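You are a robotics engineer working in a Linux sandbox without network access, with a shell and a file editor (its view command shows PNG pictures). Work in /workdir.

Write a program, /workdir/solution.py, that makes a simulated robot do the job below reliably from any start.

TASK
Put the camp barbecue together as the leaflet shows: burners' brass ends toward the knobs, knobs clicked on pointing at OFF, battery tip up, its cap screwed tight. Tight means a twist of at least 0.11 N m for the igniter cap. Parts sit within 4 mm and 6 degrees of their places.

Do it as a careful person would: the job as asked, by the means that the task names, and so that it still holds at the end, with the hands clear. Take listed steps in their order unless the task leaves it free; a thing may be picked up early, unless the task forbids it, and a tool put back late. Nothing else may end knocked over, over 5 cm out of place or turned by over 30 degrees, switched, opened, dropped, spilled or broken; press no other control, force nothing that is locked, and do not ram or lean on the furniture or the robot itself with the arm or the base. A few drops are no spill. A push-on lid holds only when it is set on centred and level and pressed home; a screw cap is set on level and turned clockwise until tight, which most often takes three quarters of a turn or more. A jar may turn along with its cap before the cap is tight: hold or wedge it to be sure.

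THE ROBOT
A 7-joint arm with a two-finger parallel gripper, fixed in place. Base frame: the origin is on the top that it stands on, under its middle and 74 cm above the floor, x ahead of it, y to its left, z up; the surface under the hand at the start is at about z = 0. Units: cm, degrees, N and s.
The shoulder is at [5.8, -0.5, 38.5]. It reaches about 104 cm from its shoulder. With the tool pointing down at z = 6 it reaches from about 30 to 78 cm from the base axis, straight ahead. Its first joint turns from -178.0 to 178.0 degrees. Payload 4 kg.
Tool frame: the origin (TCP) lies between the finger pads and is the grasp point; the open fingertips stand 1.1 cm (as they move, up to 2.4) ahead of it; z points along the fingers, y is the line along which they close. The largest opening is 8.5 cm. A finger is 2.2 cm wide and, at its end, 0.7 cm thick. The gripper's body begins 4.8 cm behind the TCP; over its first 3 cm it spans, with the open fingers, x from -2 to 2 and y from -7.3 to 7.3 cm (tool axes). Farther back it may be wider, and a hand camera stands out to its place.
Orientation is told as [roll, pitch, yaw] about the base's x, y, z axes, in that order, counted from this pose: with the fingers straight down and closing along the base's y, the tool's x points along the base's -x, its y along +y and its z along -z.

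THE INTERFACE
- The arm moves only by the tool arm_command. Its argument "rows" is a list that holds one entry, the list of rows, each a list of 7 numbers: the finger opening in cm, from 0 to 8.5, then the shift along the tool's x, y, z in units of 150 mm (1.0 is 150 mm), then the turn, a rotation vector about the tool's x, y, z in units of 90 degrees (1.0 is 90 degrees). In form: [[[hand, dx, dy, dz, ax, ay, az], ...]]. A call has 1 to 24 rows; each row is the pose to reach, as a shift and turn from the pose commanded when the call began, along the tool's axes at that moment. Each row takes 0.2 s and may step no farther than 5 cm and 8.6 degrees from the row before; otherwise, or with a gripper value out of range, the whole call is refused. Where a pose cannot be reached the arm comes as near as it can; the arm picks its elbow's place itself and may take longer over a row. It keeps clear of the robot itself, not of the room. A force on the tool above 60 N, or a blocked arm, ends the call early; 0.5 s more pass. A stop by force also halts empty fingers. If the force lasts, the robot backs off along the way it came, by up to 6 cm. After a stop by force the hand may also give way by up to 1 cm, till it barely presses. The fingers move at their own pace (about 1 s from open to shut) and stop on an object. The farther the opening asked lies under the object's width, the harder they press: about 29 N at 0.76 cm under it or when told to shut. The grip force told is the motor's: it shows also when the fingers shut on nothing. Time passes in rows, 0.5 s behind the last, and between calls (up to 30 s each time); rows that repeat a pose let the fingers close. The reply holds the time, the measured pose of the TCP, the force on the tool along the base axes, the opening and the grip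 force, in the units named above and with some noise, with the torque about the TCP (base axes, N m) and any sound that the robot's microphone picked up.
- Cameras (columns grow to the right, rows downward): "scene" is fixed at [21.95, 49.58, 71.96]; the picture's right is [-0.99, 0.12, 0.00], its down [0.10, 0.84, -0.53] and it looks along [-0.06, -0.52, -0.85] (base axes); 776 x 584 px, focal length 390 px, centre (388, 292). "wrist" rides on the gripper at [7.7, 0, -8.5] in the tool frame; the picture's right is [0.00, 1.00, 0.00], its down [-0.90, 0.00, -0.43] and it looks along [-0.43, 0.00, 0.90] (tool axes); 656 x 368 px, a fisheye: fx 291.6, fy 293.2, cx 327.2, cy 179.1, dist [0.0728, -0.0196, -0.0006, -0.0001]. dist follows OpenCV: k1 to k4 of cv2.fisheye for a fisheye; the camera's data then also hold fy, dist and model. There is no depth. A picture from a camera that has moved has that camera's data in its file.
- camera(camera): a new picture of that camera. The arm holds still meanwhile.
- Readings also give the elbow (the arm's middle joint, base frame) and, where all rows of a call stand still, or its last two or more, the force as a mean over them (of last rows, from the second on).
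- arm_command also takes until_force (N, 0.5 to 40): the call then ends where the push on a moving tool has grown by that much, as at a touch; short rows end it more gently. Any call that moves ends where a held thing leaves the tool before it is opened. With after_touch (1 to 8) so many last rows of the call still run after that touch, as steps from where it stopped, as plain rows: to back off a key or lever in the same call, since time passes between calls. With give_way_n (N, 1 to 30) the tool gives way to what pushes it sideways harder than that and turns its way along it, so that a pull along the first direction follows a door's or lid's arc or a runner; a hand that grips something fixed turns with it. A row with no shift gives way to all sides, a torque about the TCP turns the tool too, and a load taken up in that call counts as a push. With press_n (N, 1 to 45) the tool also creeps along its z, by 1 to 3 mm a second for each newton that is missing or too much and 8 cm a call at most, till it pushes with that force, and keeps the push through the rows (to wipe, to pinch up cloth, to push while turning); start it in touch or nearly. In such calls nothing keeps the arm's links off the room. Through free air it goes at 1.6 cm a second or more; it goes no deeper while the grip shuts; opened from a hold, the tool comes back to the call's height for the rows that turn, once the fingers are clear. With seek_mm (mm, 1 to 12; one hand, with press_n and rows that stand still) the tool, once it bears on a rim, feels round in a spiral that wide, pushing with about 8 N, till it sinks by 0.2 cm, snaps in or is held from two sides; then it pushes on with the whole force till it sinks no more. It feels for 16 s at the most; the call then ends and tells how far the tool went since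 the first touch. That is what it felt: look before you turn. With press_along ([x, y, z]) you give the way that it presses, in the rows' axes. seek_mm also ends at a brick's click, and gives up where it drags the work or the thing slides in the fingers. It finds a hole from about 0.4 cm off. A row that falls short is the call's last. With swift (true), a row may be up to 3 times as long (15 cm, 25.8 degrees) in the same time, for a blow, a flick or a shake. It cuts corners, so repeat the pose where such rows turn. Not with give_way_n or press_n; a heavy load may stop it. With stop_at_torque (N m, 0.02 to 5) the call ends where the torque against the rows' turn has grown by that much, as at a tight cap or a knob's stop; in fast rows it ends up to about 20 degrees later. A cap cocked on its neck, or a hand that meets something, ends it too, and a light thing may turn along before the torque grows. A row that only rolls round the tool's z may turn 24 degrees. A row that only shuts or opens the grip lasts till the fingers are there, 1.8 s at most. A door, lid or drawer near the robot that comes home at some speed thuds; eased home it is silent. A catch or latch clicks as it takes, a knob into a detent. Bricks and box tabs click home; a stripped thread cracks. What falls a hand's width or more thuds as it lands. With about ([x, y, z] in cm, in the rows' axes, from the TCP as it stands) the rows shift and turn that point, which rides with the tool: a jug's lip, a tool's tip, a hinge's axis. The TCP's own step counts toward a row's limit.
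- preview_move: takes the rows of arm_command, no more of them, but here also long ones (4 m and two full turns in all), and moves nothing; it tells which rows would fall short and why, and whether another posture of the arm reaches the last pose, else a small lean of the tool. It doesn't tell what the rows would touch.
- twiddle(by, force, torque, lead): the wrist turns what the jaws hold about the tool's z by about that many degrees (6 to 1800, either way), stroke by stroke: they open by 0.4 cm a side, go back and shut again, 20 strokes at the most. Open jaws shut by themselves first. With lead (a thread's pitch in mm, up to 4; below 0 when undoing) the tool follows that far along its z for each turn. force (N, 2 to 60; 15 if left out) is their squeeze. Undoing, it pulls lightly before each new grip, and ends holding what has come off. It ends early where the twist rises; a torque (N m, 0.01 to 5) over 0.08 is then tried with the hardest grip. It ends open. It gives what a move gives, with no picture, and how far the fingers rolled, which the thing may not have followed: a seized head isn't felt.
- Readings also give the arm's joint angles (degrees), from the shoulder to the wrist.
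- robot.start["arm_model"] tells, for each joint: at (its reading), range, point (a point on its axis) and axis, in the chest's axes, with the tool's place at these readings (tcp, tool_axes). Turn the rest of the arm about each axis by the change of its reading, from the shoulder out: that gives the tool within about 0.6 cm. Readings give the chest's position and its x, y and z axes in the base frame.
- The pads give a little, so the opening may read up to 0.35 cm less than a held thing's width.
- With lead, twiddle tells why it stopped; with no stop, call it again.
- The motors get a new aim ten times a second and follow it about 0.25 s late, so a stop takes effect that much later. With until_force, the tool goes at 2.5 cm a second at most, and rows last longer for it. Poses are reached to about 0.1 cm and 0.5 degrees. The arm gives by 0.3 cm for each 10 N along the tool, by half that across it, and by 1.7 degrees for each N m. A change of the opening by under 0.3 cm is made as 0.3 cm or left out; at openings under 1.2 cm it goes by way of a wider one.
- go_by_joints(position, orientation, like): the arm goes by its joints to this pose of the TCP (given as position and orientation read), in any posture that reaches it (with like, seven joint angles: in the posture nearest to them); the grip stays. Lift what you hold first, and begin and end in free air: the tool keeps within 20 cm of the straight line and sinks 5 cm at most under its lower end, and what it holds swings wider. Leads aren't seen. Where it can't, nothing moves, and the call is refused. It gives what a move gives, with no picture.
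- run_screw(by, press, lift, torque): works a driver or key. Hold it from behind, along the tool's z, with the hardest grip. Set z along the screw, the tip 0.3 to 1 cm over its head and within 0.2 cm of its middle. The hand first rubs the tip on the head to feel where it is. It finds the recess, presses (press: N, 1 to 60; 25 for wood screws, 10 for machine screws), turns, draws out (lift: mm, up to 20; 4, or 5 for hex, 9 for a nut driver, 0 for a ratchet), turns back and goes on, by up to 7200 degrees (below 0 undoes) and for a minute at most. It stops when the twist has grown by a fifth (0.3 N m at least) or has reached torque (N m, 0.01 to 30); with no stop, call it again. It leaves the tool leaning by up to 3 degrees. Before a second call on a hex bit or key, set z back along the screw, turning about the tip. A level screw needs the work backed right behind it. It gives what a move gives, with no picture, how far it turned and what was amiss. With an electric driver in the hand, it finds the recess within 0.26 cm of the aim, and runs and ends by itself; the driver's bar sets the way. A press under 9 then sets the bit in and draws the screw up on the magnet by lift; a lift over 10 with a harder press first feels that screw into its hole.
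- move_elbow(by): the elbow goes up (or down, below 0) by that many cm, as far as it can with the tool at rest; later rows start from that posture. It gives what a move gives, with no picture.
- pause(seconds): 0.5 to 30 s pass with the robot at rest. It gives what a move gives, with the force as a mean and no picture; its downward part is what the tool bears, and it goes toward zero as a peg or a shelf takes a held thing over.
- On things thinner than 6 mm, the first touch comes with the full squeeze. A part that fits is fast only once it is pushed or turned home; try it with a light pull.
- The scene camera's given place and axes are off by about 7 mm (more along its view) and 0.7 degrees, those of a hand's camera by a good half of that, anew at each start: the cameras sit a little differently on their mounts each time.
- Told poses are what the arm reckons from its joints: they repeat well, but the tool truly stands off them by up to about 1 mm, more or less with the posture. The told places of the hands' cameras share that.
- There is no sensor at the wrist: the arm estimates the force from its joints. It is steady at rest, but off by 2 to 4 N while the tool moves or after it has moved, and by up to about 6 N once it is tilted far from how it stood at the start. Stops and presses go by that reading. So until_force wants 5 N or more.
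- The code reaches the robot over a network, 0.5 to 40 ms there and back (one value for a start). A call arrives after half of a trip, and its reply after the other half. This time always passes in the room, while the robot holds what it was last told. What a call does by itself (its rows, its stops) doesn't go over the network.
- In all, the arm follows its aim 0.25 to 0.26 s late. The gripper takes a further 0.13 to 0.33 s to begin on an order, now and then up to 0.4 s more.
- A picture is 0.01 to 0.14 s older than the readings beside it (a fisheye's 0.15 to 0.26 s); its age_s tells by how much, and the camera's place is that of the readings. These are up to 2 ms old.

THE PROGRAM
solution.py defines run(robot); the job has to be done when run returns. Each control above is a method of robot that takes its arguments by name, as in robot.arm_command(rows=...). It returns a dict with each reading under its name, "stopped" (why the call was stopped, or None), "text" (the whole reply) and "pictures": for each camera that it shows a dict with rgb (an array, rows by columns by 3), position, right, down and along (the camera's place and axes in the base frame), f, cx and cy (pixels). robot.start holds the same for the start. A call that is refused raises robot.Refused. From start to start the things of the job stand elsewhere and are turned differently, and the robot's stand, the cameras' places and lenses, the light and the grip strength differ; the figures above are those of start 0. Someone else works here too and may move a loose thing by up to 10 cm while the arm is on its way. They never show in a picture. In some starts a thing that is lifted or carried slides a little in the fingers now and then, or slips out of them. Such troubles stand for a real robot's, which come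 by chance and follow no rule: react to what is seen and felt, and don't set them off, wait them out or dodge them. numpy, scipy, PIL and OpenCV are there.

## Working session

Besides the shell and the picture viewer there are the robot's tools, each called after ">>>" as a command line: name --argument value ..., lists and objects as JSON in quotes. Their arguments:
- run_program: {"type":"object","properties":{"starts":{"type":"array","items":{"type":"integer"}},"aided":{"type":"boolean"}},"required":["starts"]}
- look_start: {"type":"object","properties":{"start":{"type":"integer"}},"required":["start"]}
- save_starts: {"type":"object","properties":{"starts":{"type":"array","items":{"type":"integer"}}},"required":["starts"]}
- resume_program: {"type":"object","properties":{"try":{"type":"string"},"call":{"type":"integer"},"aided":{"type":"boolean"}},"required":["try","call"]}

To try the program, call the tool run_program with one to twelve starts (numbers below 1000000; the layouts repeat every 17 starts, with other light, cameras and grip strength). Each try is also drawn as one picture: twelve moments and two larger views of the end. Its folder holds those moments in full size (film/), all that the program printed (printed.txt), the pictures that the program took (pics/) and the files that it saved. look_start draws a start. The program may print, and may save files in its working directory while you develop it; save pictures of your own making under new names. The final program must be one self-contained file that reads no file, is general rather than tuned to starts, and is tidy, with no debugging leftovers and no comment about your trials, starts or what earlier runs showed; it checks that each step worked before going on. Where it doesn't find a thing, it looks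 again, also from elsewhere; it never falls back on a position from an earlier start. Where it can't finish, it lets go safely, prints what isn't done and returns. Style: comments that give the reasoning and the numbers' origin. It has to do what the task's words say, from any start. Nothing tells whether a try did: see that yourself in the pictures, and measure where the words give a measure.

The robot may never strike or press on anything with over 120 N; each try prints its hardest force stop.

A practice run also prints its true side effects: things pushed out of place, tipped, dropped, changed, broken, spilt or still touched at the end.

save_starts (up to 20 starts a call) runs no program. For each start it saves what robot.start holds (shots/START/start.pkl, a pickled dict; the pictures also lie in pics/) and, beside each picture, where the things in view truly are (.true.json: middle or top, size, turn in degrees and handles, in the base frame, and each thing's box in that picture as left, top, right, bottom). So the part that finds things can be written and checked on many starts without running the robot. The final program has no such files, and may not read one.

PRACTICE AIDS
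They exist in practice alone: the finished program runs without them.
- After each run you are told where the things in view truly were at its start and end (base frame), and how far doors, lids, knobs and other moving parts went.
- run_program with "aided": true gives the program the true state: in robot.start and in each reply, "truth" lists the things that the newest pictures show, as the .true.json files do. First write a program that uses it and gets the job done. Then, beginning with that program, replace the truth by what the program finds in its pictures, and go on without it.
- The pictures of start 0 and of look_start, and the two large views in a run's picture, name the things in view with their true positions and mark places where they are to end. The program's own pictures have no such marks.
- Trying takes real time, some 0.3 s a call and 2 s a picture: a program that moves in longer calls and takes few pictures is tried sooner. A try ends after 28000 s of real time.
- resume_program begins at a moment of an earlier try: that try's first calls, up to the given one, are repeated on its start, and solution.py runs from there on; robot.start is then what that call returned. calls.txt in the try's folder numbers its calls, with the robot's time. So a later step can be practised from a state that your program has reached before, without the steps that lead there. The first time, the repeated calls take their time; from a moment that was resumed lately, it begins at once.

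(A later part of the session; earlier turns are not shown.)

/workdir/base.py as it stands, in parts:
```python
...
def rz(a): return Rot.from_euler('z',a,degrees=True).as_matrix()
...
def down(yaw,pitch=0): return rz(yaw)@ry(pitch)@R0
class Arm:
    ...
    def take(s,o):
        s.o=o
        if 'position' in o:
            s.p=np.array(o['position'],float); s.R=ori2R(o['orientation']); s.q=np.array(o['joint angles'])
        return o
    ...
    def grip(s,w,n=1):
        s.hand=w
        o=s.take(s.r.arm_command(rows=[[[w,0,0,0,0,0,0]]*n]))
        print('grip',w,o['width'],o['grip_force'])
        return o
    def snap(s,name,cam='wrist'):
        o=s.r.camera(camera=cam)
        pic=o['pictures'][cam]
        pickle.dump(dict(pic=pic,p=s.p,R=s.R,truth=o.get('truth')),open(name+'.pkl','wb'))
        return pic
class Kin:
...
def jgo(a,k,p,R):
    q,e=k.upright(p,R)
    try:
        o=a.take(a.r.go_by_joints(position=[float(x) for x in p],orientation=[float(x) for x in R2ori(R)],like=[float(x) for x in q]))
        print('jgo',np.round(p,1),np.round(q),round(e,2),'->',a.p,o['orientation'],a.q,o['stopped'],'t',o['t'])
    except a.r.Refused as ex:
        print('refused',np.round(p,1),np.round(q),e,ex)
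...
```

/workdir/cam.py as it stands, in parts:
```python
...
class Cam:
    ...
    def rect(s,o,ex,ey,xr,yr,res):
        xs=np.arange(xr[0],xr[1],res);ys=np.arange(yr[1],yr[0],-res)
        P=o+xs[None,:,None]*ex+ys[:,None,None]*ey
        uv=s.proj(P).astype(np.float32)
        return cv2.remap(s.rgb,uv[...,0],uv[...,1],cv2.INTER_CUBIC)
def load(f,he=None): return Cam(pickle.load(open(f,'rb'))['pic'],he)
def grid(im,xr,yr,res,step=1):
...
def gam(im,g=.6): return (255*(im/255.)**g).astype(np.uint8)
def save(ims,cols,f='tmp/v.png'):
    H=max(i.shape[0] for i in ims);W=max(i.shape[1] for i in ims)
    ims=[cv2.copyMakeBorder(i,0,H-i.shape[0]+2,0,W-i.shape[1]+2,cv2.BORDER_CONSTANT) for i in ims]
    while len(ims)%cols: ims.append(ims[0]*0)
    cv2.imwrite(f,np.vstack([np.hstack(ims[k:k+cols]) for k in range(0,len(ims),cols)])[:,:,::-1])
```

View /workdir/tmp/v1.png

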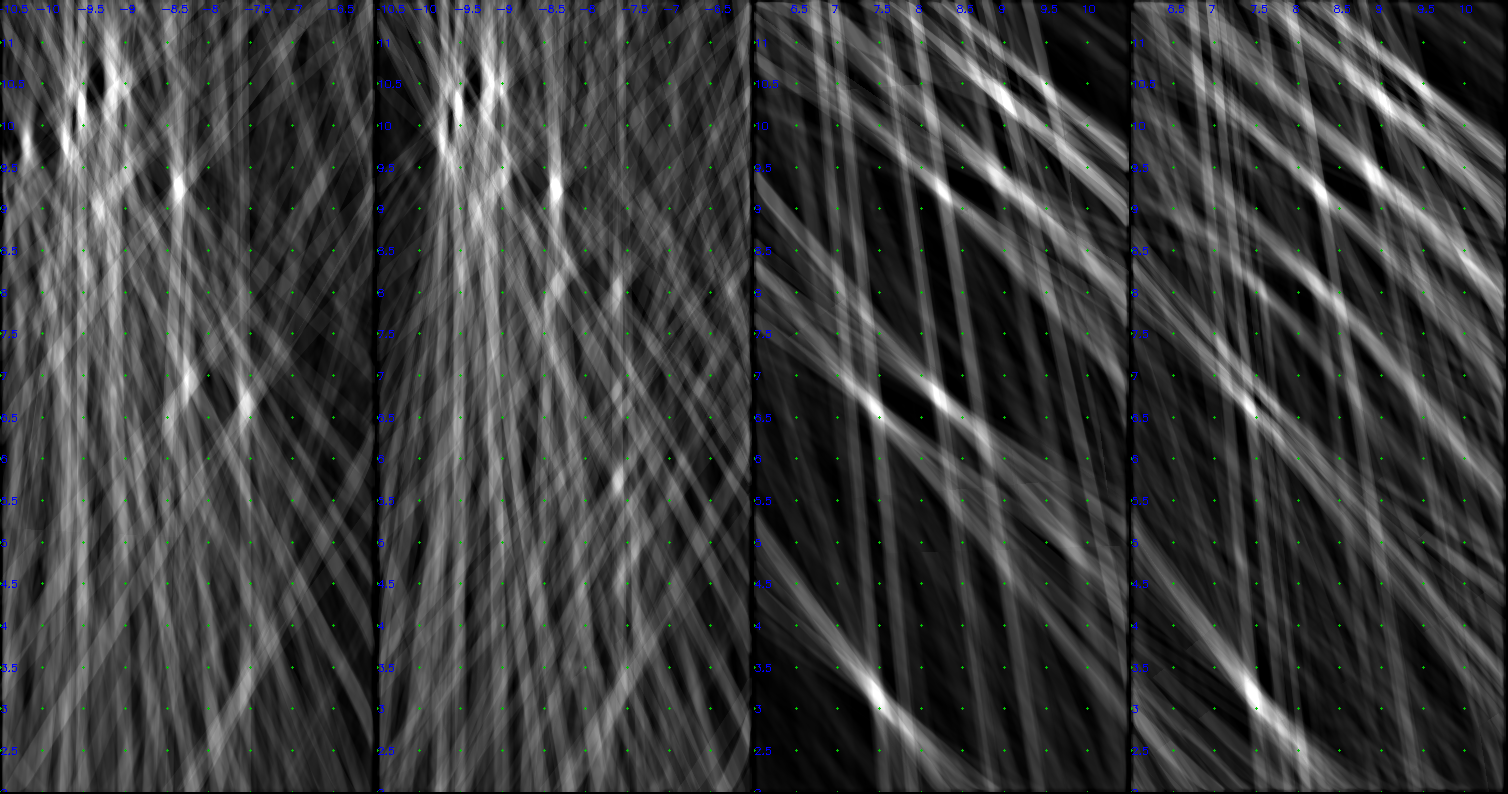

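View /workdir/tmp/v.png

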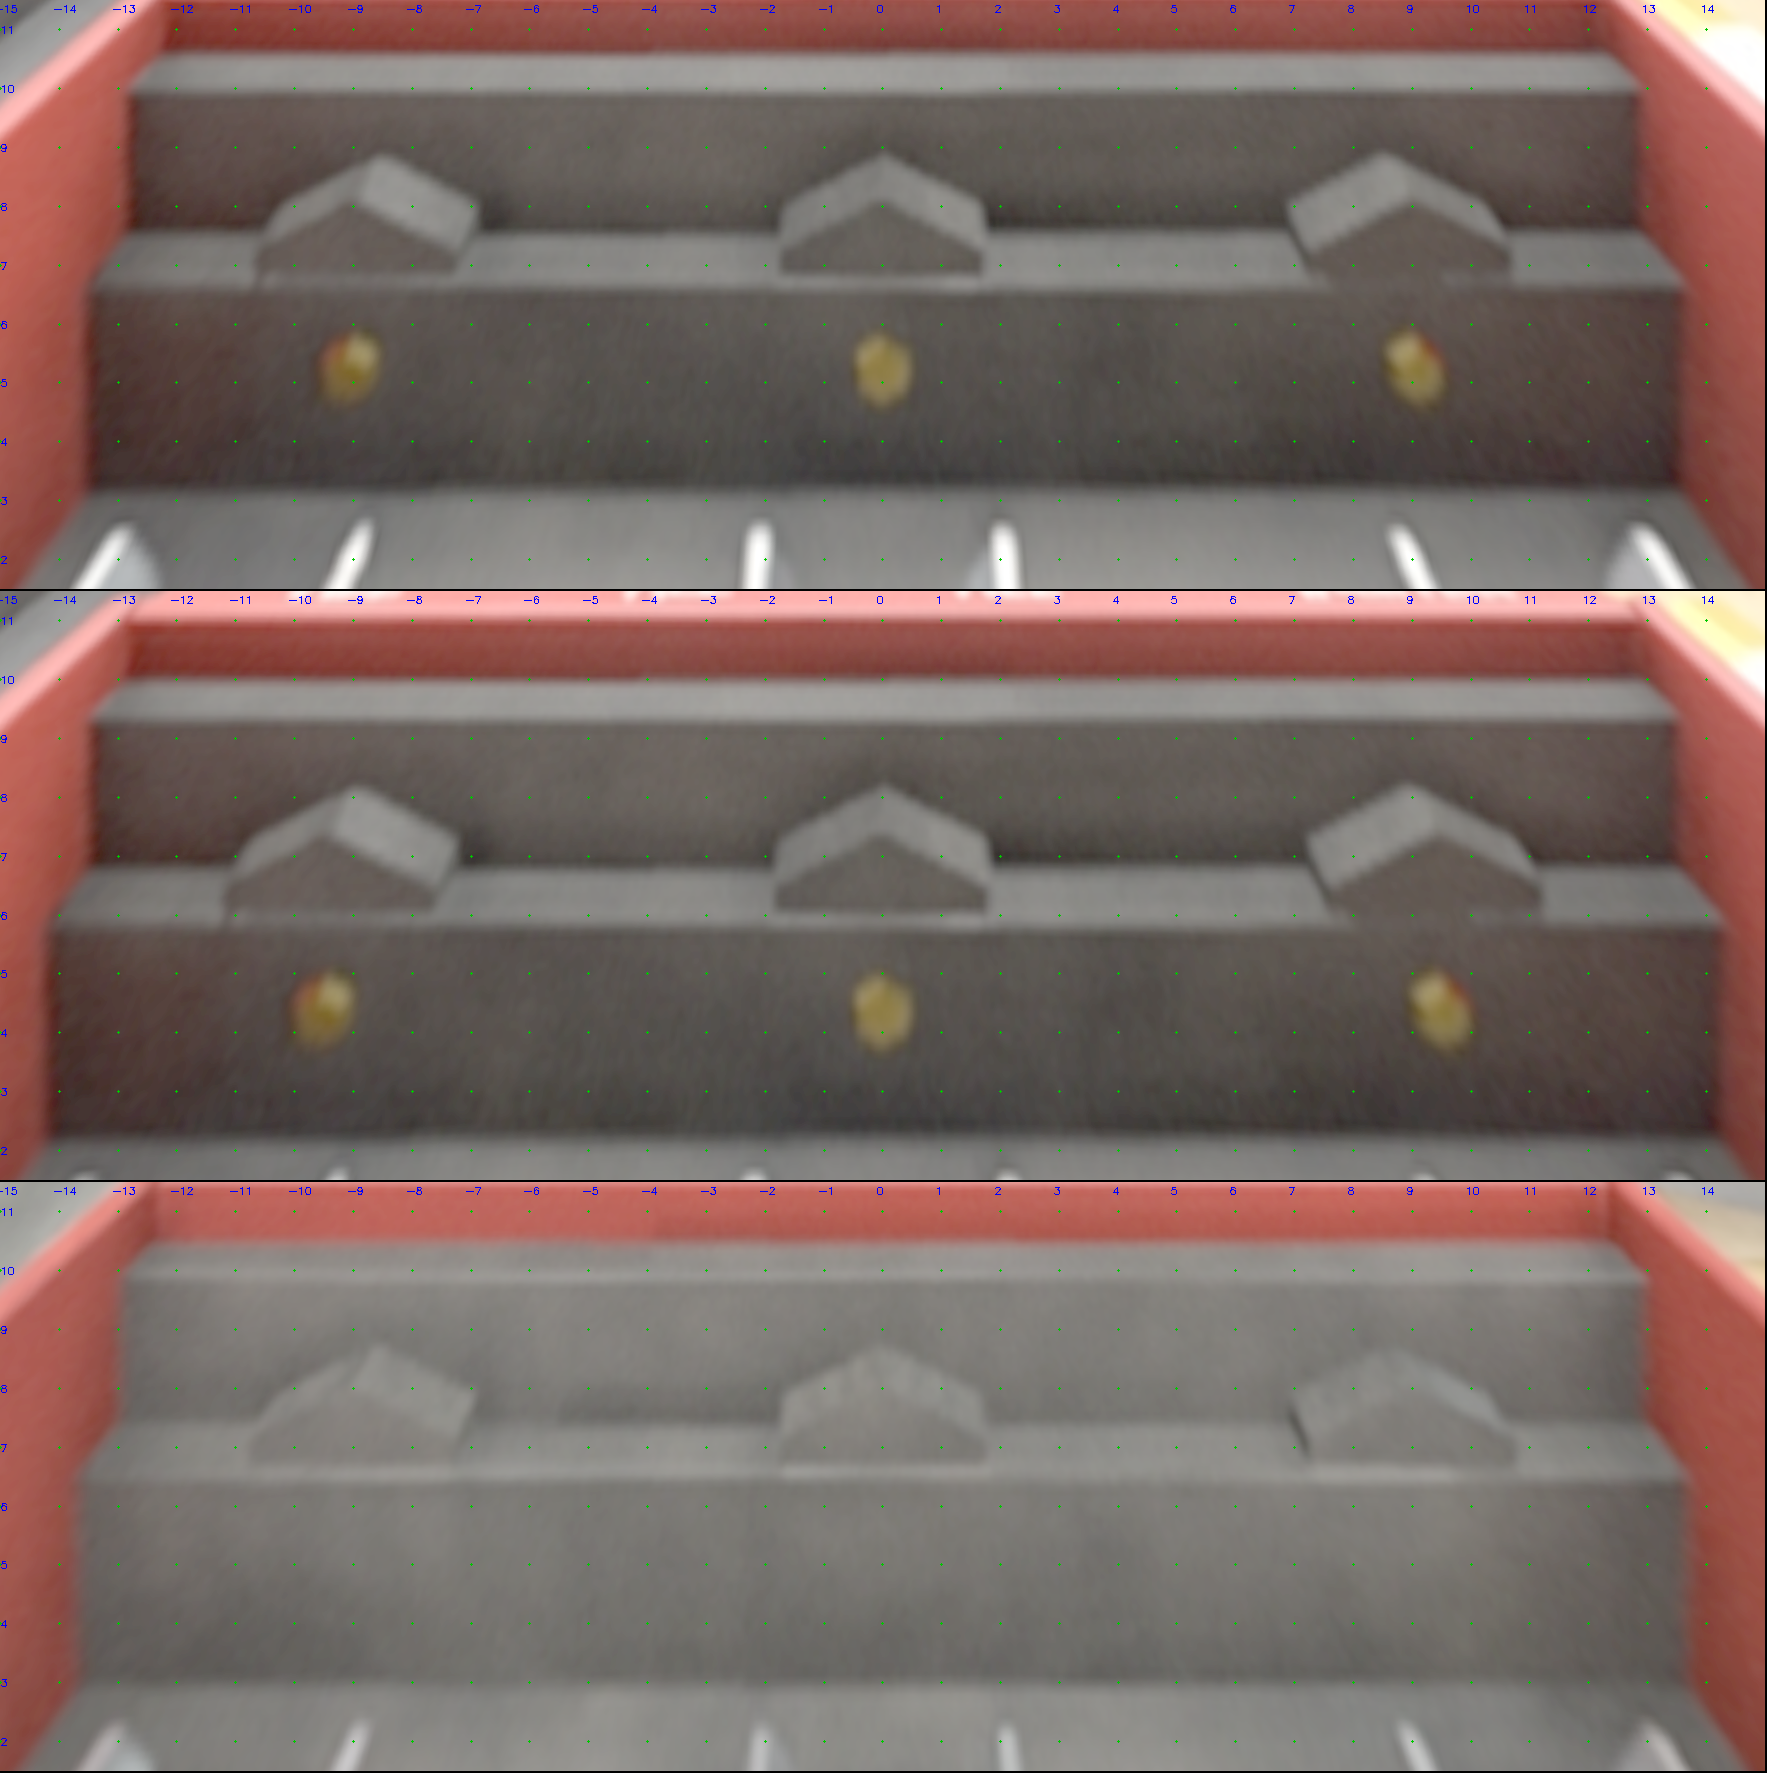

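```bash
cd /workdir; cat base.py > solution.py; cat >> solution.py <<'EOF'
def run(robot):
    np.set_printoptions(precision=2,suppress=True,linewidth=170)
    a=Arm(robot);k=Kin(robot.start)
    P=np.array([50,0,22.]);R=down(225)
    jgo(a,k,P,R)
    def rep(tag):
        print(tag,'dp',a.p-P,'dr',Rot.from_matrix(a.R@R.T).as_rotvec(degrees=True),'F',a.o['wrist_force'],a.o['torque'],'t',a.o['t'])
    def cmd(p,Rn,n,hold=0,**kw):
        nonlocal P,R
        d=R.T@(p-P); rv=Rot.from_matrix(R.T@Rn).as_rotvec(degrees=True)
        rows=[[8.5,*map(float,d*min(j,n)/n/15),*map(float,rv*min(j,n)/n/90)] for j in range(1,n+1+hold)]
        a.take(robot.arm_command(rows=[rows],**kw));P=np.array(p,float);R=Rn
    rep('start')
    for i in range(2): a.take(robot.pause(seconds=.5)); rep('pause')
    for i in range(2): cmd(P,R,1); rep('zero')
    for d in ([10,0,0],[-10,0,0],[0,10,0],[0,-10,0],[0,0,10],[0,0,-10]):
        cmd(P+d,R,3); rep(str(d)); a.take(robot.pause(seconds=.5)); rep('  pause'); cmd(P,R,1); rep('  zero')
    for d in ([10,0,0],[-10,0,0],[0,0,10],[0,0,-10]):
        cmd(P+d,R,10,3); rep('slow'+str(d))
    for i in range(4): cmd(P+[.05,0,0],R,1); rep('tiny x')
    for i in range(4): cmd(P+[-.05,0,0],R,1); rep('tiny -x')
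    for i in range(4): cmd(P,rz(.2)@R,1); rep('tiny yaw')
    for i in range(4): cmd(P,rz(-.2)@R,1); rep('tiny -yaw')
    for i in range(6): cmd(P+[0,0,-.5],R,2); rep('z')
    print(a.o['text'])
    for w in (5,3,2,1.2,.8,0,2.5,2.6,2.9): 
        a.grip(w); print(a.o['t']); a.snap(f'w{w}')
EOF
```

```text
(no output)
```

>>> run_program --starts '[4]'

```text
start 4: the program ran to its end; ended at 67 s after 67 calls; force stops 0; side effects: none; picture: runs/008_start4/film.png
truly, at the start (base frame, cm): camp barbecue middle [47.1, 1.8, 5.5], turned 135.0 degrees; burner tube middle [43.7, 26.8, 0.8], turned 136.0 degrees; burner tube middle [35.7, 27.2, 0.8], turned 131.0 degrees; burner tube middle [34.1, 33.3, 0.8], turned 142.0 degrees; flame guard middle [29.8, 37.5, 1.1], turned 134.0 degrees; flame guard middle [20.8, 44.5, 1.1], turned 138.0 degrees; flame guard middle [7.7, 51.7, 1.1], turned -26.0 degrees; griddle plate middle [72.5, -6.7, 1.1], turned 135.0 degrees; grill grate middle [76.2, -20.8, 0.6], turned -53.0 degrees; grill grate middle [90.3, -36.3, 0.6], turned -67.0 degrees; igniter battery middle [24.5, 22.0, 2.5], turned -56.0 degrees; gas knob middle [68.6, 4.8, 1.4], turned 102.0 degrees; gas knob middle [63.5, 12.9, 1.4], turned -119.0 degrees; gas knob middle [62.2, 19.7, 1.4], turned 128.0 degrees; igniter cap middle [53.5, 19.8, 1.5], turned -70.0 degrees; battery block middle [30.1, 16.6, 1.1], turned 135.0 degrees
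truly, at the end (base frame, cm): camp barbecue middle [47.1, 1.8, 5.5], turned 135.0 degrees; burner tube middle [43.7, 26.8, 0.8], turned 136.0 degrees; burner tube middle [35.7, 27.2, 0.8], turned 131.0 degrees; burner tube middle [34.1, 33.3, 0.8], turned 142.0 degrees; flame guard middle [29.8, 37.5, 1.1], turned 134.0 degrees; flame guard middle [20.8, 44.5, 1.1], turned 138.0 degrees; flame guard middle [7.7, 51.7, 1.1], turned -26.0 degrees; griddle plate middle [72.5, -6.7, 1.1], turned 135.0 degrees; grill grate middle [76.2, -20.8, 0.6], turned -53.0 degrees; grill grate middle [90.3, -36.3, 0.6], turned -67.0 degrees; igniter battery middle [24.5, 22.0, 2.5], turned -56.0 degrees; gas knob middle [68.6, 4.8, 1.4], turned 102.0 degrees; gas knob middle [63.5, 12.9, 1.4], turned -119.0 degrees; gas knob middle [62.2, 19.7, 1.4], turned 128.0 degrees; igniter cap middle [53.5, 19.8, 1.5], turned -70.0 degrees; battery block middle [30.1, 16.6, 1.1], turned 135.0 degrees
, -0.2, -0.9] [-0.17, 0.03, -0.01] t 40.6
tiny x dp [-0.03  0.03 -0.01] dr [0. 0. 0.] F [1.1, -0.1, -0.9] [-0.15, 0.02, -0.03] t 41.4
tiny x dp [ 0.04 -0.05 -0.01] dr [-0.07 -0.07  0.  ] F [0.8, -0.1, -1.1] [-0.2, 0.06, -0.07] t 42.1
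tiny -x dp [ 0.07 -0.04 -0.02] dr [0. 0. 0.] F [0.9, 0.0, -1.0] [-0.22, 0.06, -0.07] t 42.9
tiny -x dp [ 0.02  0.03 -0.01] dr [-0.07 -0.07  0.  ] F [1.2, -0.1, -1.2] [-0.11, -0.01, 0.03] t 43.6
tiny -x dp [ 0.03 -0.07 -0.02] dr [0. 0. 0.] F [1.7, 0.1, -1.1] [-0.09, 0.17, 0.04] t 44.3
tiny -x dp [-0.03  0.02 -0.02] dr [0. 0. 0.] F [1.8, 0.4, -0.6] [-0.15, 0.17, 0.02] t 45.1
tiny yaw dp [-0.02  0.01 -0.02] dr [-0.07 -0.07 -0.2 ] F [1.8, 0.6, -0.8] [-0.16, 0.16, 0.02] t 45.8
tiny yaw dp [-0.02  0.01 -0.03] dr [0.  0.  0.1] F [2.1, 0.7, -0.7] [-0.19, 0.26, -0.02] t 46.5
tiny yaw dp [-0.03  0.01 -0.03] dr [ 0.   0.  -0.1] F [1.8, 0.4, -0.7] [-0.14, 0.22, -0.02] t 47.3
tiny yaw dp [-0.02  0.01 -0.03] dr [ 0.   0.  -0.3] F [2.0, 0.4, -0.6] [-0.15, 0.26, -0.02] t 48.0
tiny -yaw dp [-0.02  0.01 -0.03] dr [ 0.   0.  -0.1] F [2.0, 0.6, -0.4] [-0.17, 0.24, -0.01] t 48.8
tiny -yaw dp [-0.02  0.01 -0.03] dr [0.  0.  0.1] F [2.0, 0.3, -0.4] [-0.13, 0.24, -0.02] t 49.5
tiny -yaw dp [-0.02  0.01 -0.03] dr [0.  0.  0.3] F [1.9, 0.4, -0.5] [-0.14, 0.24, -0.01] t 50.2
tiny -yaw dp [-0.03  0.02 -0.03] dr [0. 0. 0.] F [1.9, 0.4, -1.0] [-0.12, 0.23, -0.04] t 51.0
z dp [-0.03 -0.01 -0.01] dr [0. 0. 0.] F [0.8, 0.9, -0.3] [-0.07, 0.03, 0.05] t 51.9
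z dp [ 0.02  0.01 -0.03] dr [0. 0. 0.] F [0.6, 0.4, 0.0] [-0.21, 0.01, -0.08] t 52.8
z dp [ 0.   -0.01 -0.05] dr [0. 0. 0.] F [0.9, 0.4, 0.0] [-0.14, -0.02, 0.01] t 53.8
z dp [0.03 0.01 0.01] dr [0. 0. 0.] F [0.5, 0.4, 0.6] [-0.04, 0.01, 0.09] t 54.7
z dp [ 0.01  0.03 -0.03] dr [0. 0. 0.] F [0.7, 0.1, 0.3] [-0.08, 0.09, -0.1] t 55.6
z dp [ 0.01  0.02 -0.02] dr [0. 0. 0.] F [0.4, -0.2, 0.4] [-0.02, 0.01, -0.03] t 56.6
t: 56.6
position: [50.01, 0.02, 18.98]
orientation: [0.0, 0.0, -135.0]
wrist_force: [0.4, -0.2, 0.4]
torque: [-0.02, 0.01, -0.03]
width: 8.51
grip_force: 0.0
joint angles: [-1.2, 33.6, -1.6, 105.1, 1.4, 41.3, 43.9]
elbow: [29.28, -1.01, 73.51]
joints allow a turn about the tool's z of: [280.0, -190.0]
chest position: [0.02, -0.0, 38.49]
chest axes: [[1.0, 0.0, 0.0], [0.0, 1.0, 0.0], [0.0, 0.0, 1.0]]
grip 5 5.04 0.1
58.1
grip 3 3.04 0.1
59.5
grip 2 2.03 0.0
60.5
grip 1.2 1.2 0.1
61.6
grip 0.8 0.83 0.1
62.8
grip 0 0.0 33.6
63.8
grip 2.5 2.48 0.1
65.2
grip 2.6 2.48 0.1
66.0
grip 2.9 2.88 0.2
66.9
```

```bash
cd /workdir; cat runs/008*/printed.txt | cut -c1-200
```

```text
jgo [50.  0. 22.] [ -0.  30.   0. 103.  -0.  46.  45.] 0.01 -> [49.97 -0.   21.95] [-0.2, 0.2, -135.1] [ -0.5  30.5  -0.1 103.4  -0.3  46.1  45.5] None t 5.2
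start dp [-0.03 -0.   -0.05] dr [ 0.28 -0.   -0.1 ] F [0.0, 1.5, -0.4] [-0.44, -0.04, -0.07] t 5.2
pause dp [ 0.    0.01 -0.02] dr [0.28 0.   0.  ] F [0.4, 1.4, -0.4] [-0.42, 0.02, -0.08] t 6.3
pause dp [ 0.    0.01 -0.02] dr [0.28 0.   0.  ] F [0.3, 1.8, -0.2] [-0.48, 0.01, -0.09] t 7.3
zero dp [ 0.    0.01 -0.02] dr [0.28 0.   0.  ] F [0.3, 1.7, -0.3] [-0.45, 0.01, -0.08] t 8.1
zero dp [ 0.    0.01 -0.02] dr [0.28 0.   0.  ] F [0.4, 1.5, -0.4] [-0.44, 0.03, -0.08] t 8.8
[10, 0, 0] dp [ 0.02 -0.04  0.  ] dr [-0.    0.14 -0.  ] F [0.2, -0.1, -0.8] [-0.1, -0.12, 0.09] t 10.0
  pause dp [-0.02 -0.    0.01] dr [0. 0. 0.] F [0.3, 0.0, -0.8] [-0.06, -0.03, 0.08] t 11.1
  zero dp [-0.02 -0.    0.01] dr [0. 0. 0.] F [0.4, -0.1, -0.8] [-0.04, -0.01, 0.06] t 11.8
[-10, 0, 0] dp [-0.06  0.    0.  ] dr [ 0.   -0.14 -0.  ] F [1.3, 0.3, -0.5] [-0.17, 0.17, -0.04] t 13.1
  pause dp [-0.02  0.   -0.03] dr [0. 0. 0.] F [1.3, 0.5, -0.6] [-0.19, 0.15, -0.07] t 14.1
  zero dp [-0.02  0.   -0.02] dr [0. 0. 0.] F [1.1, 0.4, -0.6] [-0.18, 0.14, -0.06] t 14.8
[0, 10, 0] dp [-0.06  0.05  0.06] dr [-0.21 -0.07  0.  ] F [0.5, 0.1, -0.4] [-0.18, 0.02, 0.01] t 16.0
  pause dp [-0.05 -0.01  0.04] dr [-0.07 -0.07  0.  ] F [0.6, -0.2, -0.2] [-0.18, 0.04, -0.01] t 17.0
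  zero dp [-0.05 -0.01  0.04] dr [-0.07 -0.07  0.  ] F [0.6, -0.3, -0.2] [-0.17, 0.05, -0.03] t 17.8
[0, -10, 0] dp [ 0.02 -0.   -0.03] dr [ 0.21 -0.07  0.  ] F [0.0, 0.2, -0.7] [-0.19, 0.03, 0.08] t 18.9
  pause dp [ 0.   -0.01 -0.04] dr [-0.07 -0.07  0.  ] F [0.9, 0.0, -0.9] [-0.25, 0.16, 0.14] t 19.9
  zero dp [ 0.   -0.01 -0.04] dr [-0.07 -0.07  0.  ] F [0.9, -0.1, -0.9] [-0.23, 0.16, 0.12] t 20.7
[0, 0, 10] dp [ 0.02 -0.01  0.04] dr [-0.07 -0.21 -0.  ] F [0.4, 0.6, -1.9] [-0.11, -0.01, 0.01] t 21.8
  pause dp [ 0.04 -0.01 -0.04] dr [0. 0. 0.] F [0.1, 0.5, -1.6] [-0.09, -0.05, 0.02] t 22.8
  zero dp [ 0.04 -0.01 -0.04] dr [-0.07 -0.07  0.  ] F [0.3, 0.5, -1.8] [-0.08, -0.05, 0.01] t 23.6
[0, 0, -10] dp [-0.04  0.03 -0.06] dr [0. 0. 0.] F [2.1, 0.4, 1.0] [-0.09, 0.2, 0.0] t 24.9
  pause dp [-0.02  0.03 -0.02] dr [-0.07 -0.07  0.  ] F [2.0, 0.5, 0.8] [-0.13, 0.22, 0.01] t 25.9
  zero dp [-0.02  0.03 -0.02] dr [0. 0. 0.] F [2.1, 0.4, 0.9] [-0.1, 0.23, 0.02] t 26.6
slow[10, 0, 0] dp [-0.05  0.03 -0.08] dr [0. 0. 0.] F [-0.3, 0.6, 0.7] [-0.19, -0.19, 0.03] t 29.8
slow[-10, 0, 0] dp [0.01 0.02 0.04] dr [-0.07 -0.07  0.  ] F [0.8, -0.1, -0.5] [-0.07, 0.1, -0.03] t 32.9
slow[0, 0, 10] dp [-0.03 -0.01 -0.01] dr [-0.07 -0.07  0.  ] F [0.8, 0.0, -1.4] [-0.24, 0.11, -0.14] t 36.0
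slow[0, 0, -10] dp [-0.01 -0.    0.01] dr [0. 0. 0.] F [1.8, 0.0, -0.4] [-0.14, 0.12, 0.09] t 39.2
tiny x dp [-0.05 -0.    0.01] dr [-0.07 -0.07  0.  ] F [1.8, -0.1, -0.4] [-0.14, 0.13, 0.08] t 39.9
tiny x dp [0.04 0.03 0.  ] dr [-0.07 -0.07  0.  ] F [1.1, -0.2, -0.9] [-0.17, 0.03, -0.01] t 40.6
tiny x dp [-0.03  0.03 -0.01] dr [0. 0. 0.] F [1.1, -0.1, -0.9] [-0.15, 0.02, -0.03] t 41.4
tiny x dp [ 0.04 -0.05 -0.01] dr [-0.07 -0.07  0.  ] F [0.8, -0.1, -1.1] [-0.2, 0.06, -0.07] t 42.1
tiny -x dp [ 0.07 -0.04 -0.02] dr [0. 0. 0.] F [0.9, 0.0, -1.0] [-0.22, 0.06, -0.07] t 42.9
tiny -x dp [ 0.02  0.03 -0.01] dr [-0.07 -0.07  0.  ] F [1.2, -0.1, -1.2] [-0.11, -0.01, 0.03] t 43.6
tiny -x dp [ 0.03 -0.07 -0.02] dr [0. 0. 0.] F [1.7, 0.1, -1.1] [-0.09, 0.17, 0.04] t 44.3
tiny -x dp [-0.03  0.02 -0.02] dr [0. 0. 0.] F [1.8, 0.4, -0.6] [-0.15, 0.17, 0.02] t 45.1
tiny yaw dp [-0.02  0.01 -0.02] dr [-0.07 -0.07 -0.2 ] F [1.8, 0.6, -0.8] [-0.16, 0.16, 0.02] t 45.8
tiny yaw dp [-0.02  0.01 -0.03] dr [0.  0.  0.1] F [2.1, 0.7, -0.7] [-0.19, 0.26, -0.02] t 46.5
tiny yaw dp [-0.03  0.01 -0.03] dr [ 0.   0.  -0.1] F [1.8, 0.4, -0.7] [-0.14, 0.22, -0.02] t 47.3
tiny yaw dp [-0.02  0.01 -0.03] dr [ 0.   0.  -0.3] F [2.0, 0.4, -0.6] [-0.15, 0.26, -0.02] t 48.0
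tiny -yaw dp [-0.02  0.01 -0.03] dr [ 0.   0.  -0.1] F [2.0, 0.6, -0.4] [-0.17, 0.24, -0.01] t 48.8
tiny -yaw dp [-0.02  0.01 -0.03] dr [0.  0.  0.1] F [2.0, 0.3, -0.4] [-0.13, 0.24, -0.02] t 49.5
tiny -yaw dp [-0.02  0.01 -0.03] dr [0.  0.  0.3] F [1.9, 0.4, -0.5] [-0.14, 0.24, -0.01] t 50.2
tiny -yaw dp [-0.03  0.02 -0.03] dr [0. 0. 0.] F [1.9, 0.4, -1.0] [-0.12, 0.23, -0.04] t 51.0
z dp [-0.03 -0.01 -0.01] dr [0. 0. 0.] F [0.8, 0.9, -0.3] [-0.07, 0.03, 0.05] t 51.9
z dp [ 0.02  0.01 -0.03] dr [0. 0. 0.] F [0.6, 0.4, 0.0] [-0.21, 0.01, -0.08] t 52.8
z dp [ 0.   -0.01 -0.05] dr [0. 0. 0.] F [0.9, 0.4, 0.0] [-0.14, -0.02, 0.01] t 53.8
z dp [0.03 0.01 0.01] dr [0. 0. 0.] F [0.5, 0.4, 0.6] [-0.04, 0.01, 0.09] t 54.7
z dp [ 0.01  0.03 -0.03] dr [0. 0. 0.] F [0.7, 0.1, 0.3] [-0.08, 0.09, -0.1] t 55.6
z dp [ 0.01  0.02 -0.02] dr [0. 0. 0.] F [0.4, -0.2, 0.4] [-0.02, 0.01, -0.03] t 56.6
t: 56.6
position: [50.01, 0.02, 18.98]
orientation: [0.0, 0.0, -135.0]
wrist_force: [0.4, -0.2, 0.4]
torque: [-0.02, 0.01, -0.03]
width: 8.51
grip_force: 0.0
joint angles: [-1.2, 33.6, -1.6, 105.1, 1.4, 41.3, 43.9]
elbow: [29.28, -1.01, 73.51]
joints allow a turn about the tool's z of: [280.0, -190.0]
chest position: [0.02, -0.0, 38.49]
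chest axes: [[1.0, 0.0, 0.0], [0.0, 1.0, 0.0], [0.0, 0.0, 1.0]]
grip 5 5.04 0.1
58.1
grip 3 3.04 0.1
59.5
grip 2 2.03 0.0
60.5
grip 1.2 1.2 0.1
61.6
grip 0.8 0.83 0.1
62.8
grip 0 0.0 33.6
63.8
grip 2.5 2.48 0.1
65.2
grip 2.6 2.48 0.1
66.0
grip 2.9 2.88 0.2
66.9
```

```bash
cd /workdir; cat > r4.py <<'EOF'
from cam import *
X,Y,Z=np.eye(3)
ims=[]
for s in (12,11,0,14):
    st=pickle.load(open(f'shots/{s}/start.pkl','rb'));cm=Cam(st['pictures']['scene']);p=np.array(st['position'])
    xr=(-14,14);zr=(-4,30);res=.06
    ims.append(grid(gam(cm.rect(p,X,Z,xr,zr,res),.5),xr,zr,res,2))
for s,z in ((3,10),(11,10),(5,10),(14,0)):
    st=pickle.load(open(f'shots/{s}/start.pkl','rb'));cm=Cam(st['pictures']['scene'])
    xr=(-22,24);yr=(-24,24);res=.1
    ims.append(grid(gam(cm.rect(Z*z,X,Y,xr,yr,res),.6),xr,yr,res,4))
save(ims,4,'tmp/v1.png')
he=np.load('tmp/he4.npy')[:6]
ims=[]
for w in ('5','2','0'):
    d=pickle.load(open(f'runs/008_start4/w{w}.pkl','rb'));cm=Cam(d['pic'],he);R=d['R']
    yr=(-8,8);zr=(-7,3.5);res=.025
    ims.append(grid(gam(cm.rect(d['p']+R[:,0]*1.1,R[:,1],R[:,2],yr,zr,res),.5),yr,zr,res,1))
for w in ('5','2','0'):
    d=pickle.load(open(f'runs/008_start4/w{w}.pkl','rb'));ims.append(gam(d['pic']['rgb'],.5))
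save(ims,3)
EOF
python3 r4.py
```

```text
(no output)
```

View /workdir/tmp/v1.png

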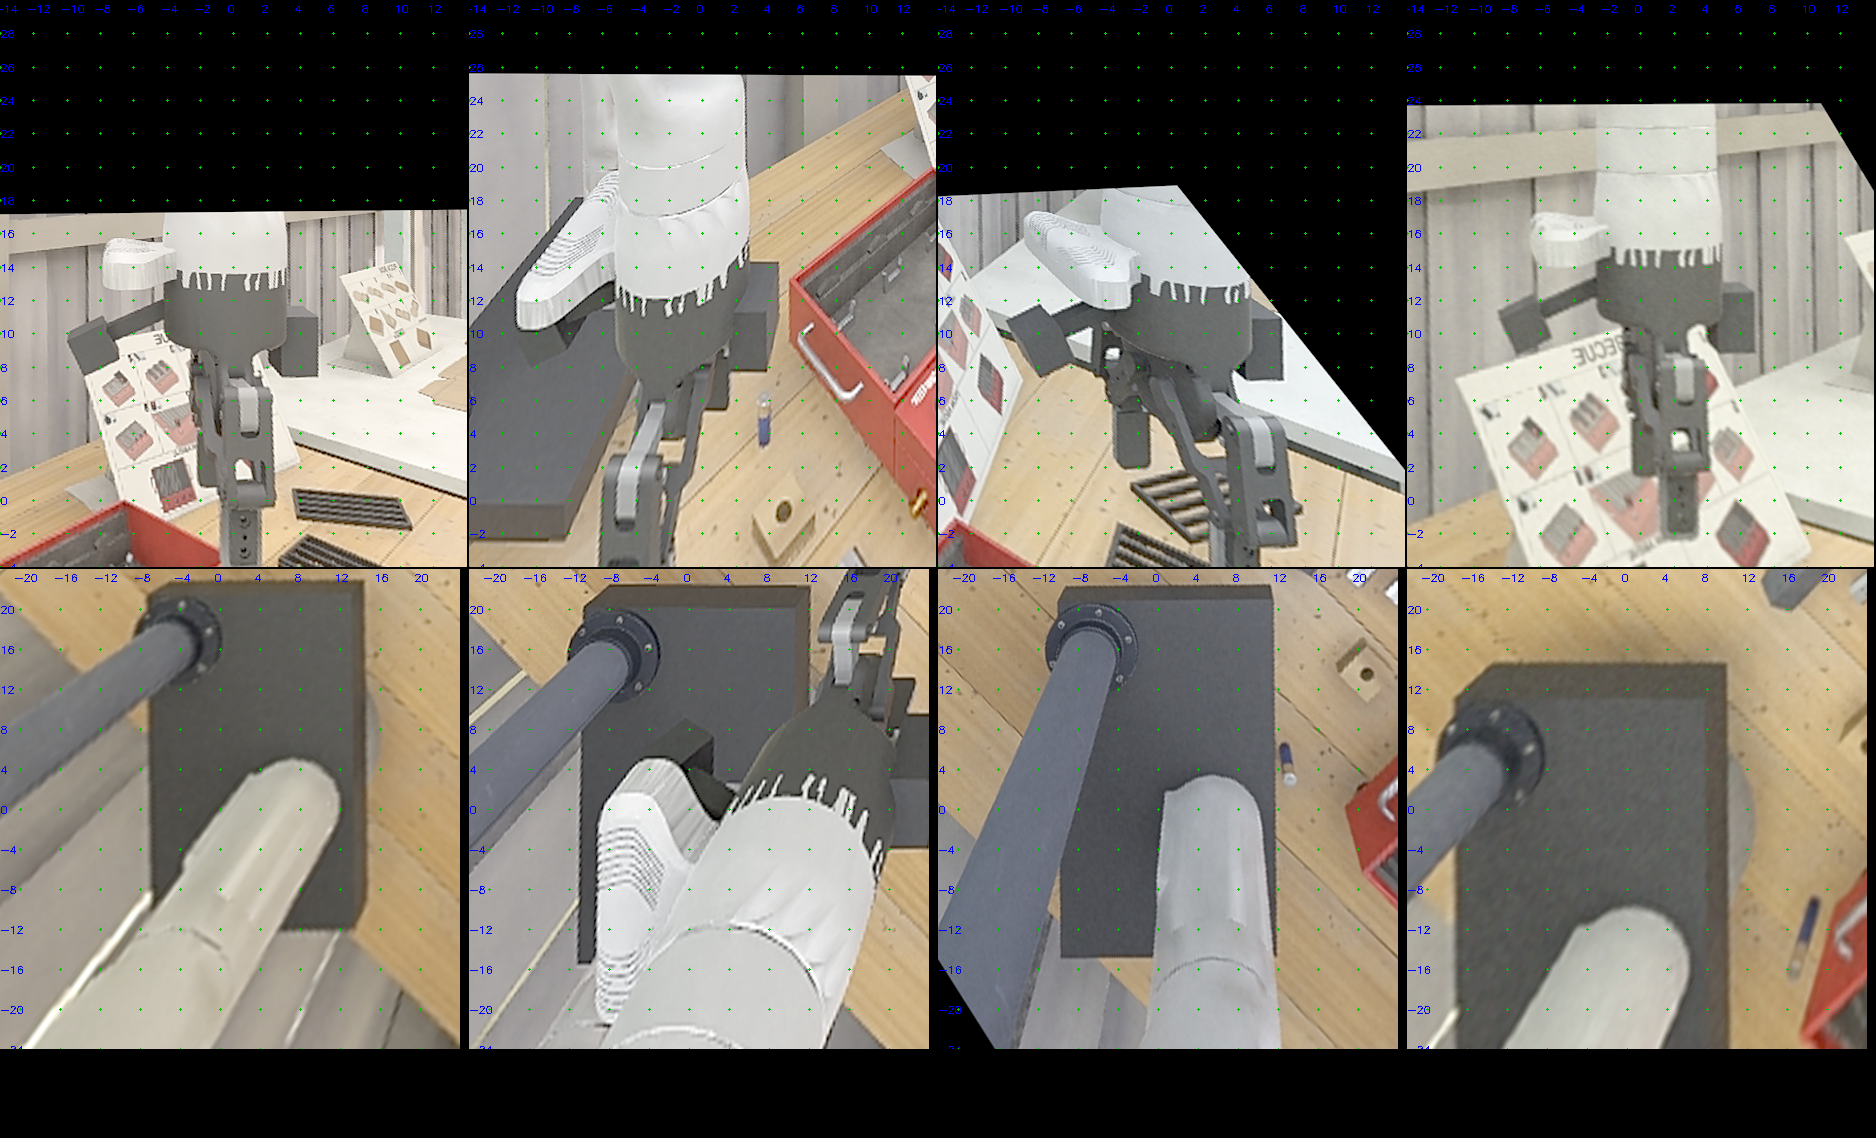

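View /workdir/tmp/v.png

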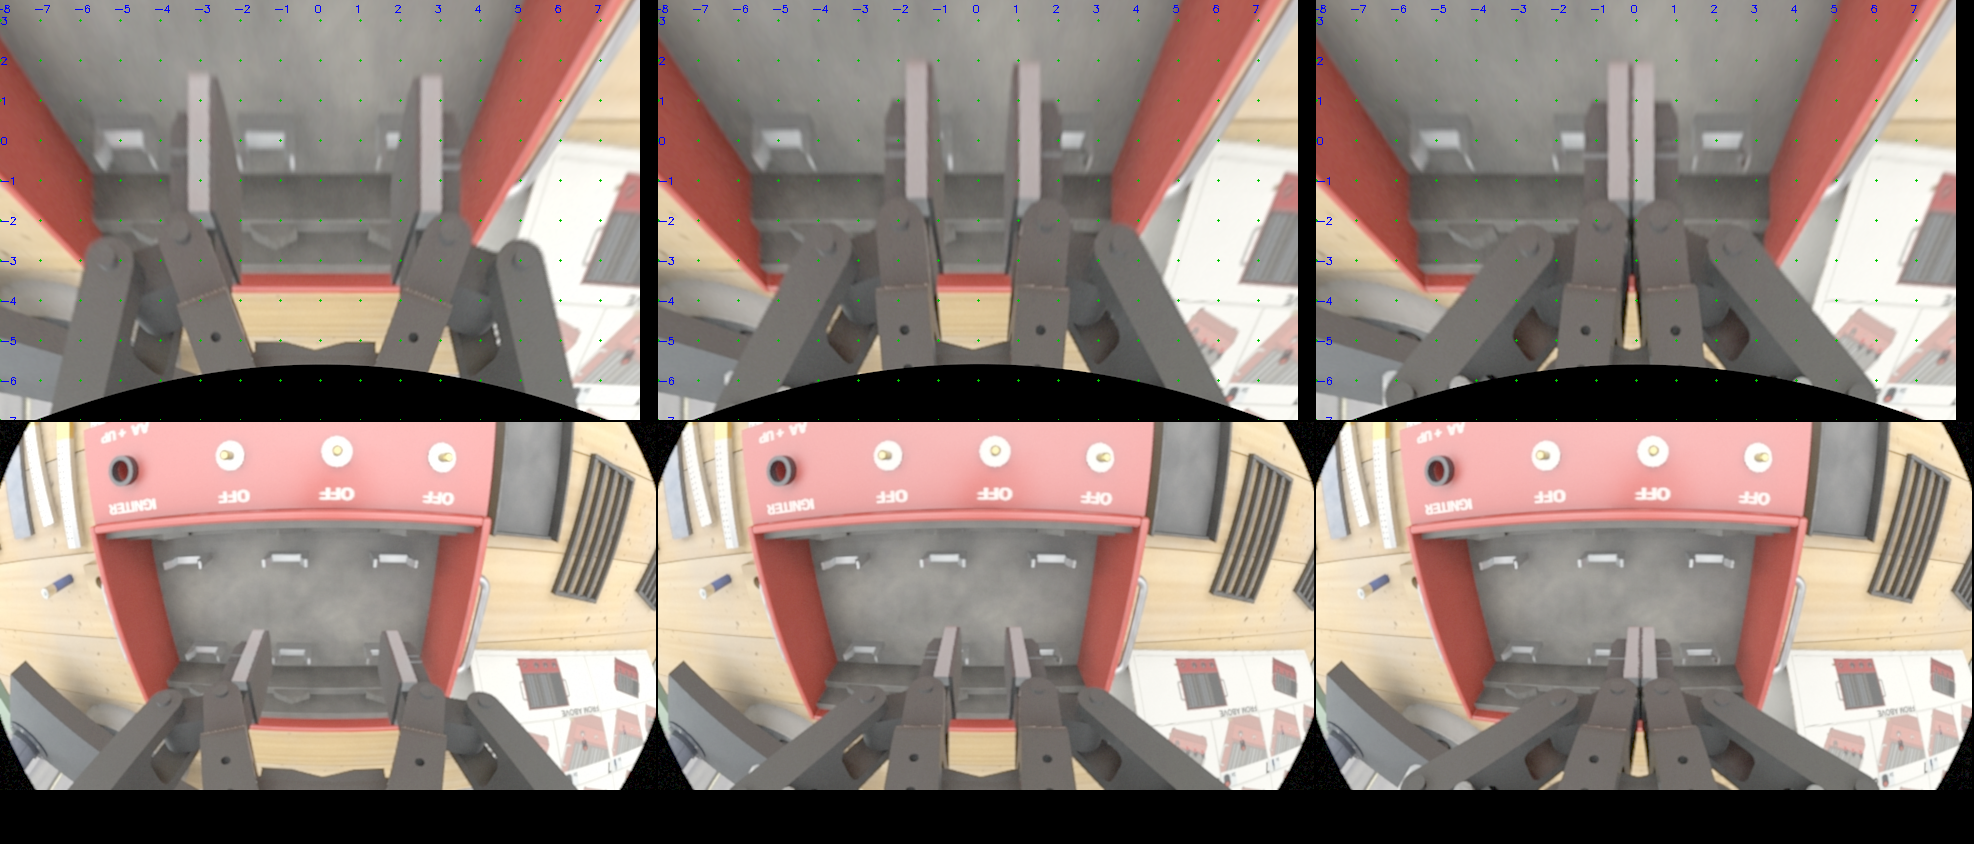

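```bash
cd /workdir; cat > r5.py <<'EOF'
from cam import *
a=[cv2.imread(f'runs/00{k}_start4/pics/000_wrist.png').astype(int) for k in (7,8)]
b=pickle.load(open('shots/4/start.pkl','rb'))['pictures']['wrist']['rgb'][:,:,::-1].astype(int)
print(np.abs(a[0]-a[1]).mean(),np.abs(a[1]-b).mean())
for s in range(17):
    st=pickle.load(open(f'shots/{s}/start.pkl','rb'));cm=Cam(st['pictures']['wrist'])
    R=Rot.from_euler('xyz',st['orientation'],degrees=True).as_matrix()@np.diag([-1,1,-1])
    print(s,R.T@(cm.p-st['position']),Rot.from_matrix(R.T@cm.R).as_euler('xyz',degrees=True),cm.fx,cm.c,st['pictures']['wrist']['age_s'])
he=np.load('tmp/he4.npy')[:6]
ims=[]
for w in ('0','5'):
  for h in (he,he*0):
    d=pickle.load(open(f'runs/008_start4/w{w}.pkl','rb'));cm=Cam(d['pic'],h);R=d['R']
    yr=(-4,4);zr=(-3,3.5);res=.017
    ims.append(grid(gam(cm.rect(d['p']+R[:,0]*1.1,R[:,1],R[:,2],yr,zr,res),.5),yr,zr,res,.5))
save(ims,4)
EOF
python3 r5.py
```

```text
0.0 0.0
0 [ 7.715 -0.14  -8.573] [-25.366   0.085  90.029] 291.6 [327.2 179.1] 0.176
1 [ 7.6  -0.13 -8.39] [-25.476  -0.007  89.996] 291.6 [327.2 179.1] 0.184
2 [ 7.555 -0.12  -8.553] [-25.443  -0.005  89.989] 291.6 [327.2 179.1] 0.195
3 [ 7.875 -0.11  -8.564] [-25.42    0.036  89.921] 291.6 [327.2 179.1] 0.22
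4 [ 7.8   0.03 -8.53] [-25.558   0.091  89.964] 291.6 [327.2 179.1] 0.186
5 [ 7.73  0.13 -8.55] [-25.443  -0.035  89.951] 291.6 [327.2 179.1] 0.208
6 [ 7.77  -0.166 -8.55 ] [-25.568   0.102  90.098] 291.6 [327.2 179.1] 0.261
7 [ 7.63 -0.15 -8.54] [-25.507   0.089  90.01 ] 291.6 [327.2 179.1] 0.176
8 [ 7.86 -0.03 -8.57] [-25.468   0.041  90.006] 291.6 [327.2 179.1] 0.247
9 [ 7.56  -0.097 -8.56 ] [-25.384  -0.043  89.926] 291.6 [327.2 179.1] 0.171
10 [ 7.55  -0.057 -8.55 ] [-25.461  -0.03   89.993] 291.6 [327.2 179.1] 0.26
11 [ 7.77  0.1  -8.51] [-25.52    0.056  89.994] 291.6 [327.2 179.1] 0.226
12 [ 7.53 -0.01 -8.58] [-25.491   0.067  89.952] 291.6 [327.2 179.1] 0.228
13 [ 7.55  0.05 -8.53] [-25.466  -0.007  90.026] 291.6 [327.2 179.1] 0.196
14 [ 7.655 -0.16  -8.573] [-25.486  -0.003  90.028] 291.6 [327.2 179.1] 0.182
15 [ 7.655 -0.14  -8.543] [-25.425  -0.034  90.038] 291.6 [327.2 179.1] 0.211
16 [ 7.535 -0.063 -8.523] [-25.386   0.016  90.038] 291.6 [327.2 179.1] 0.232
```

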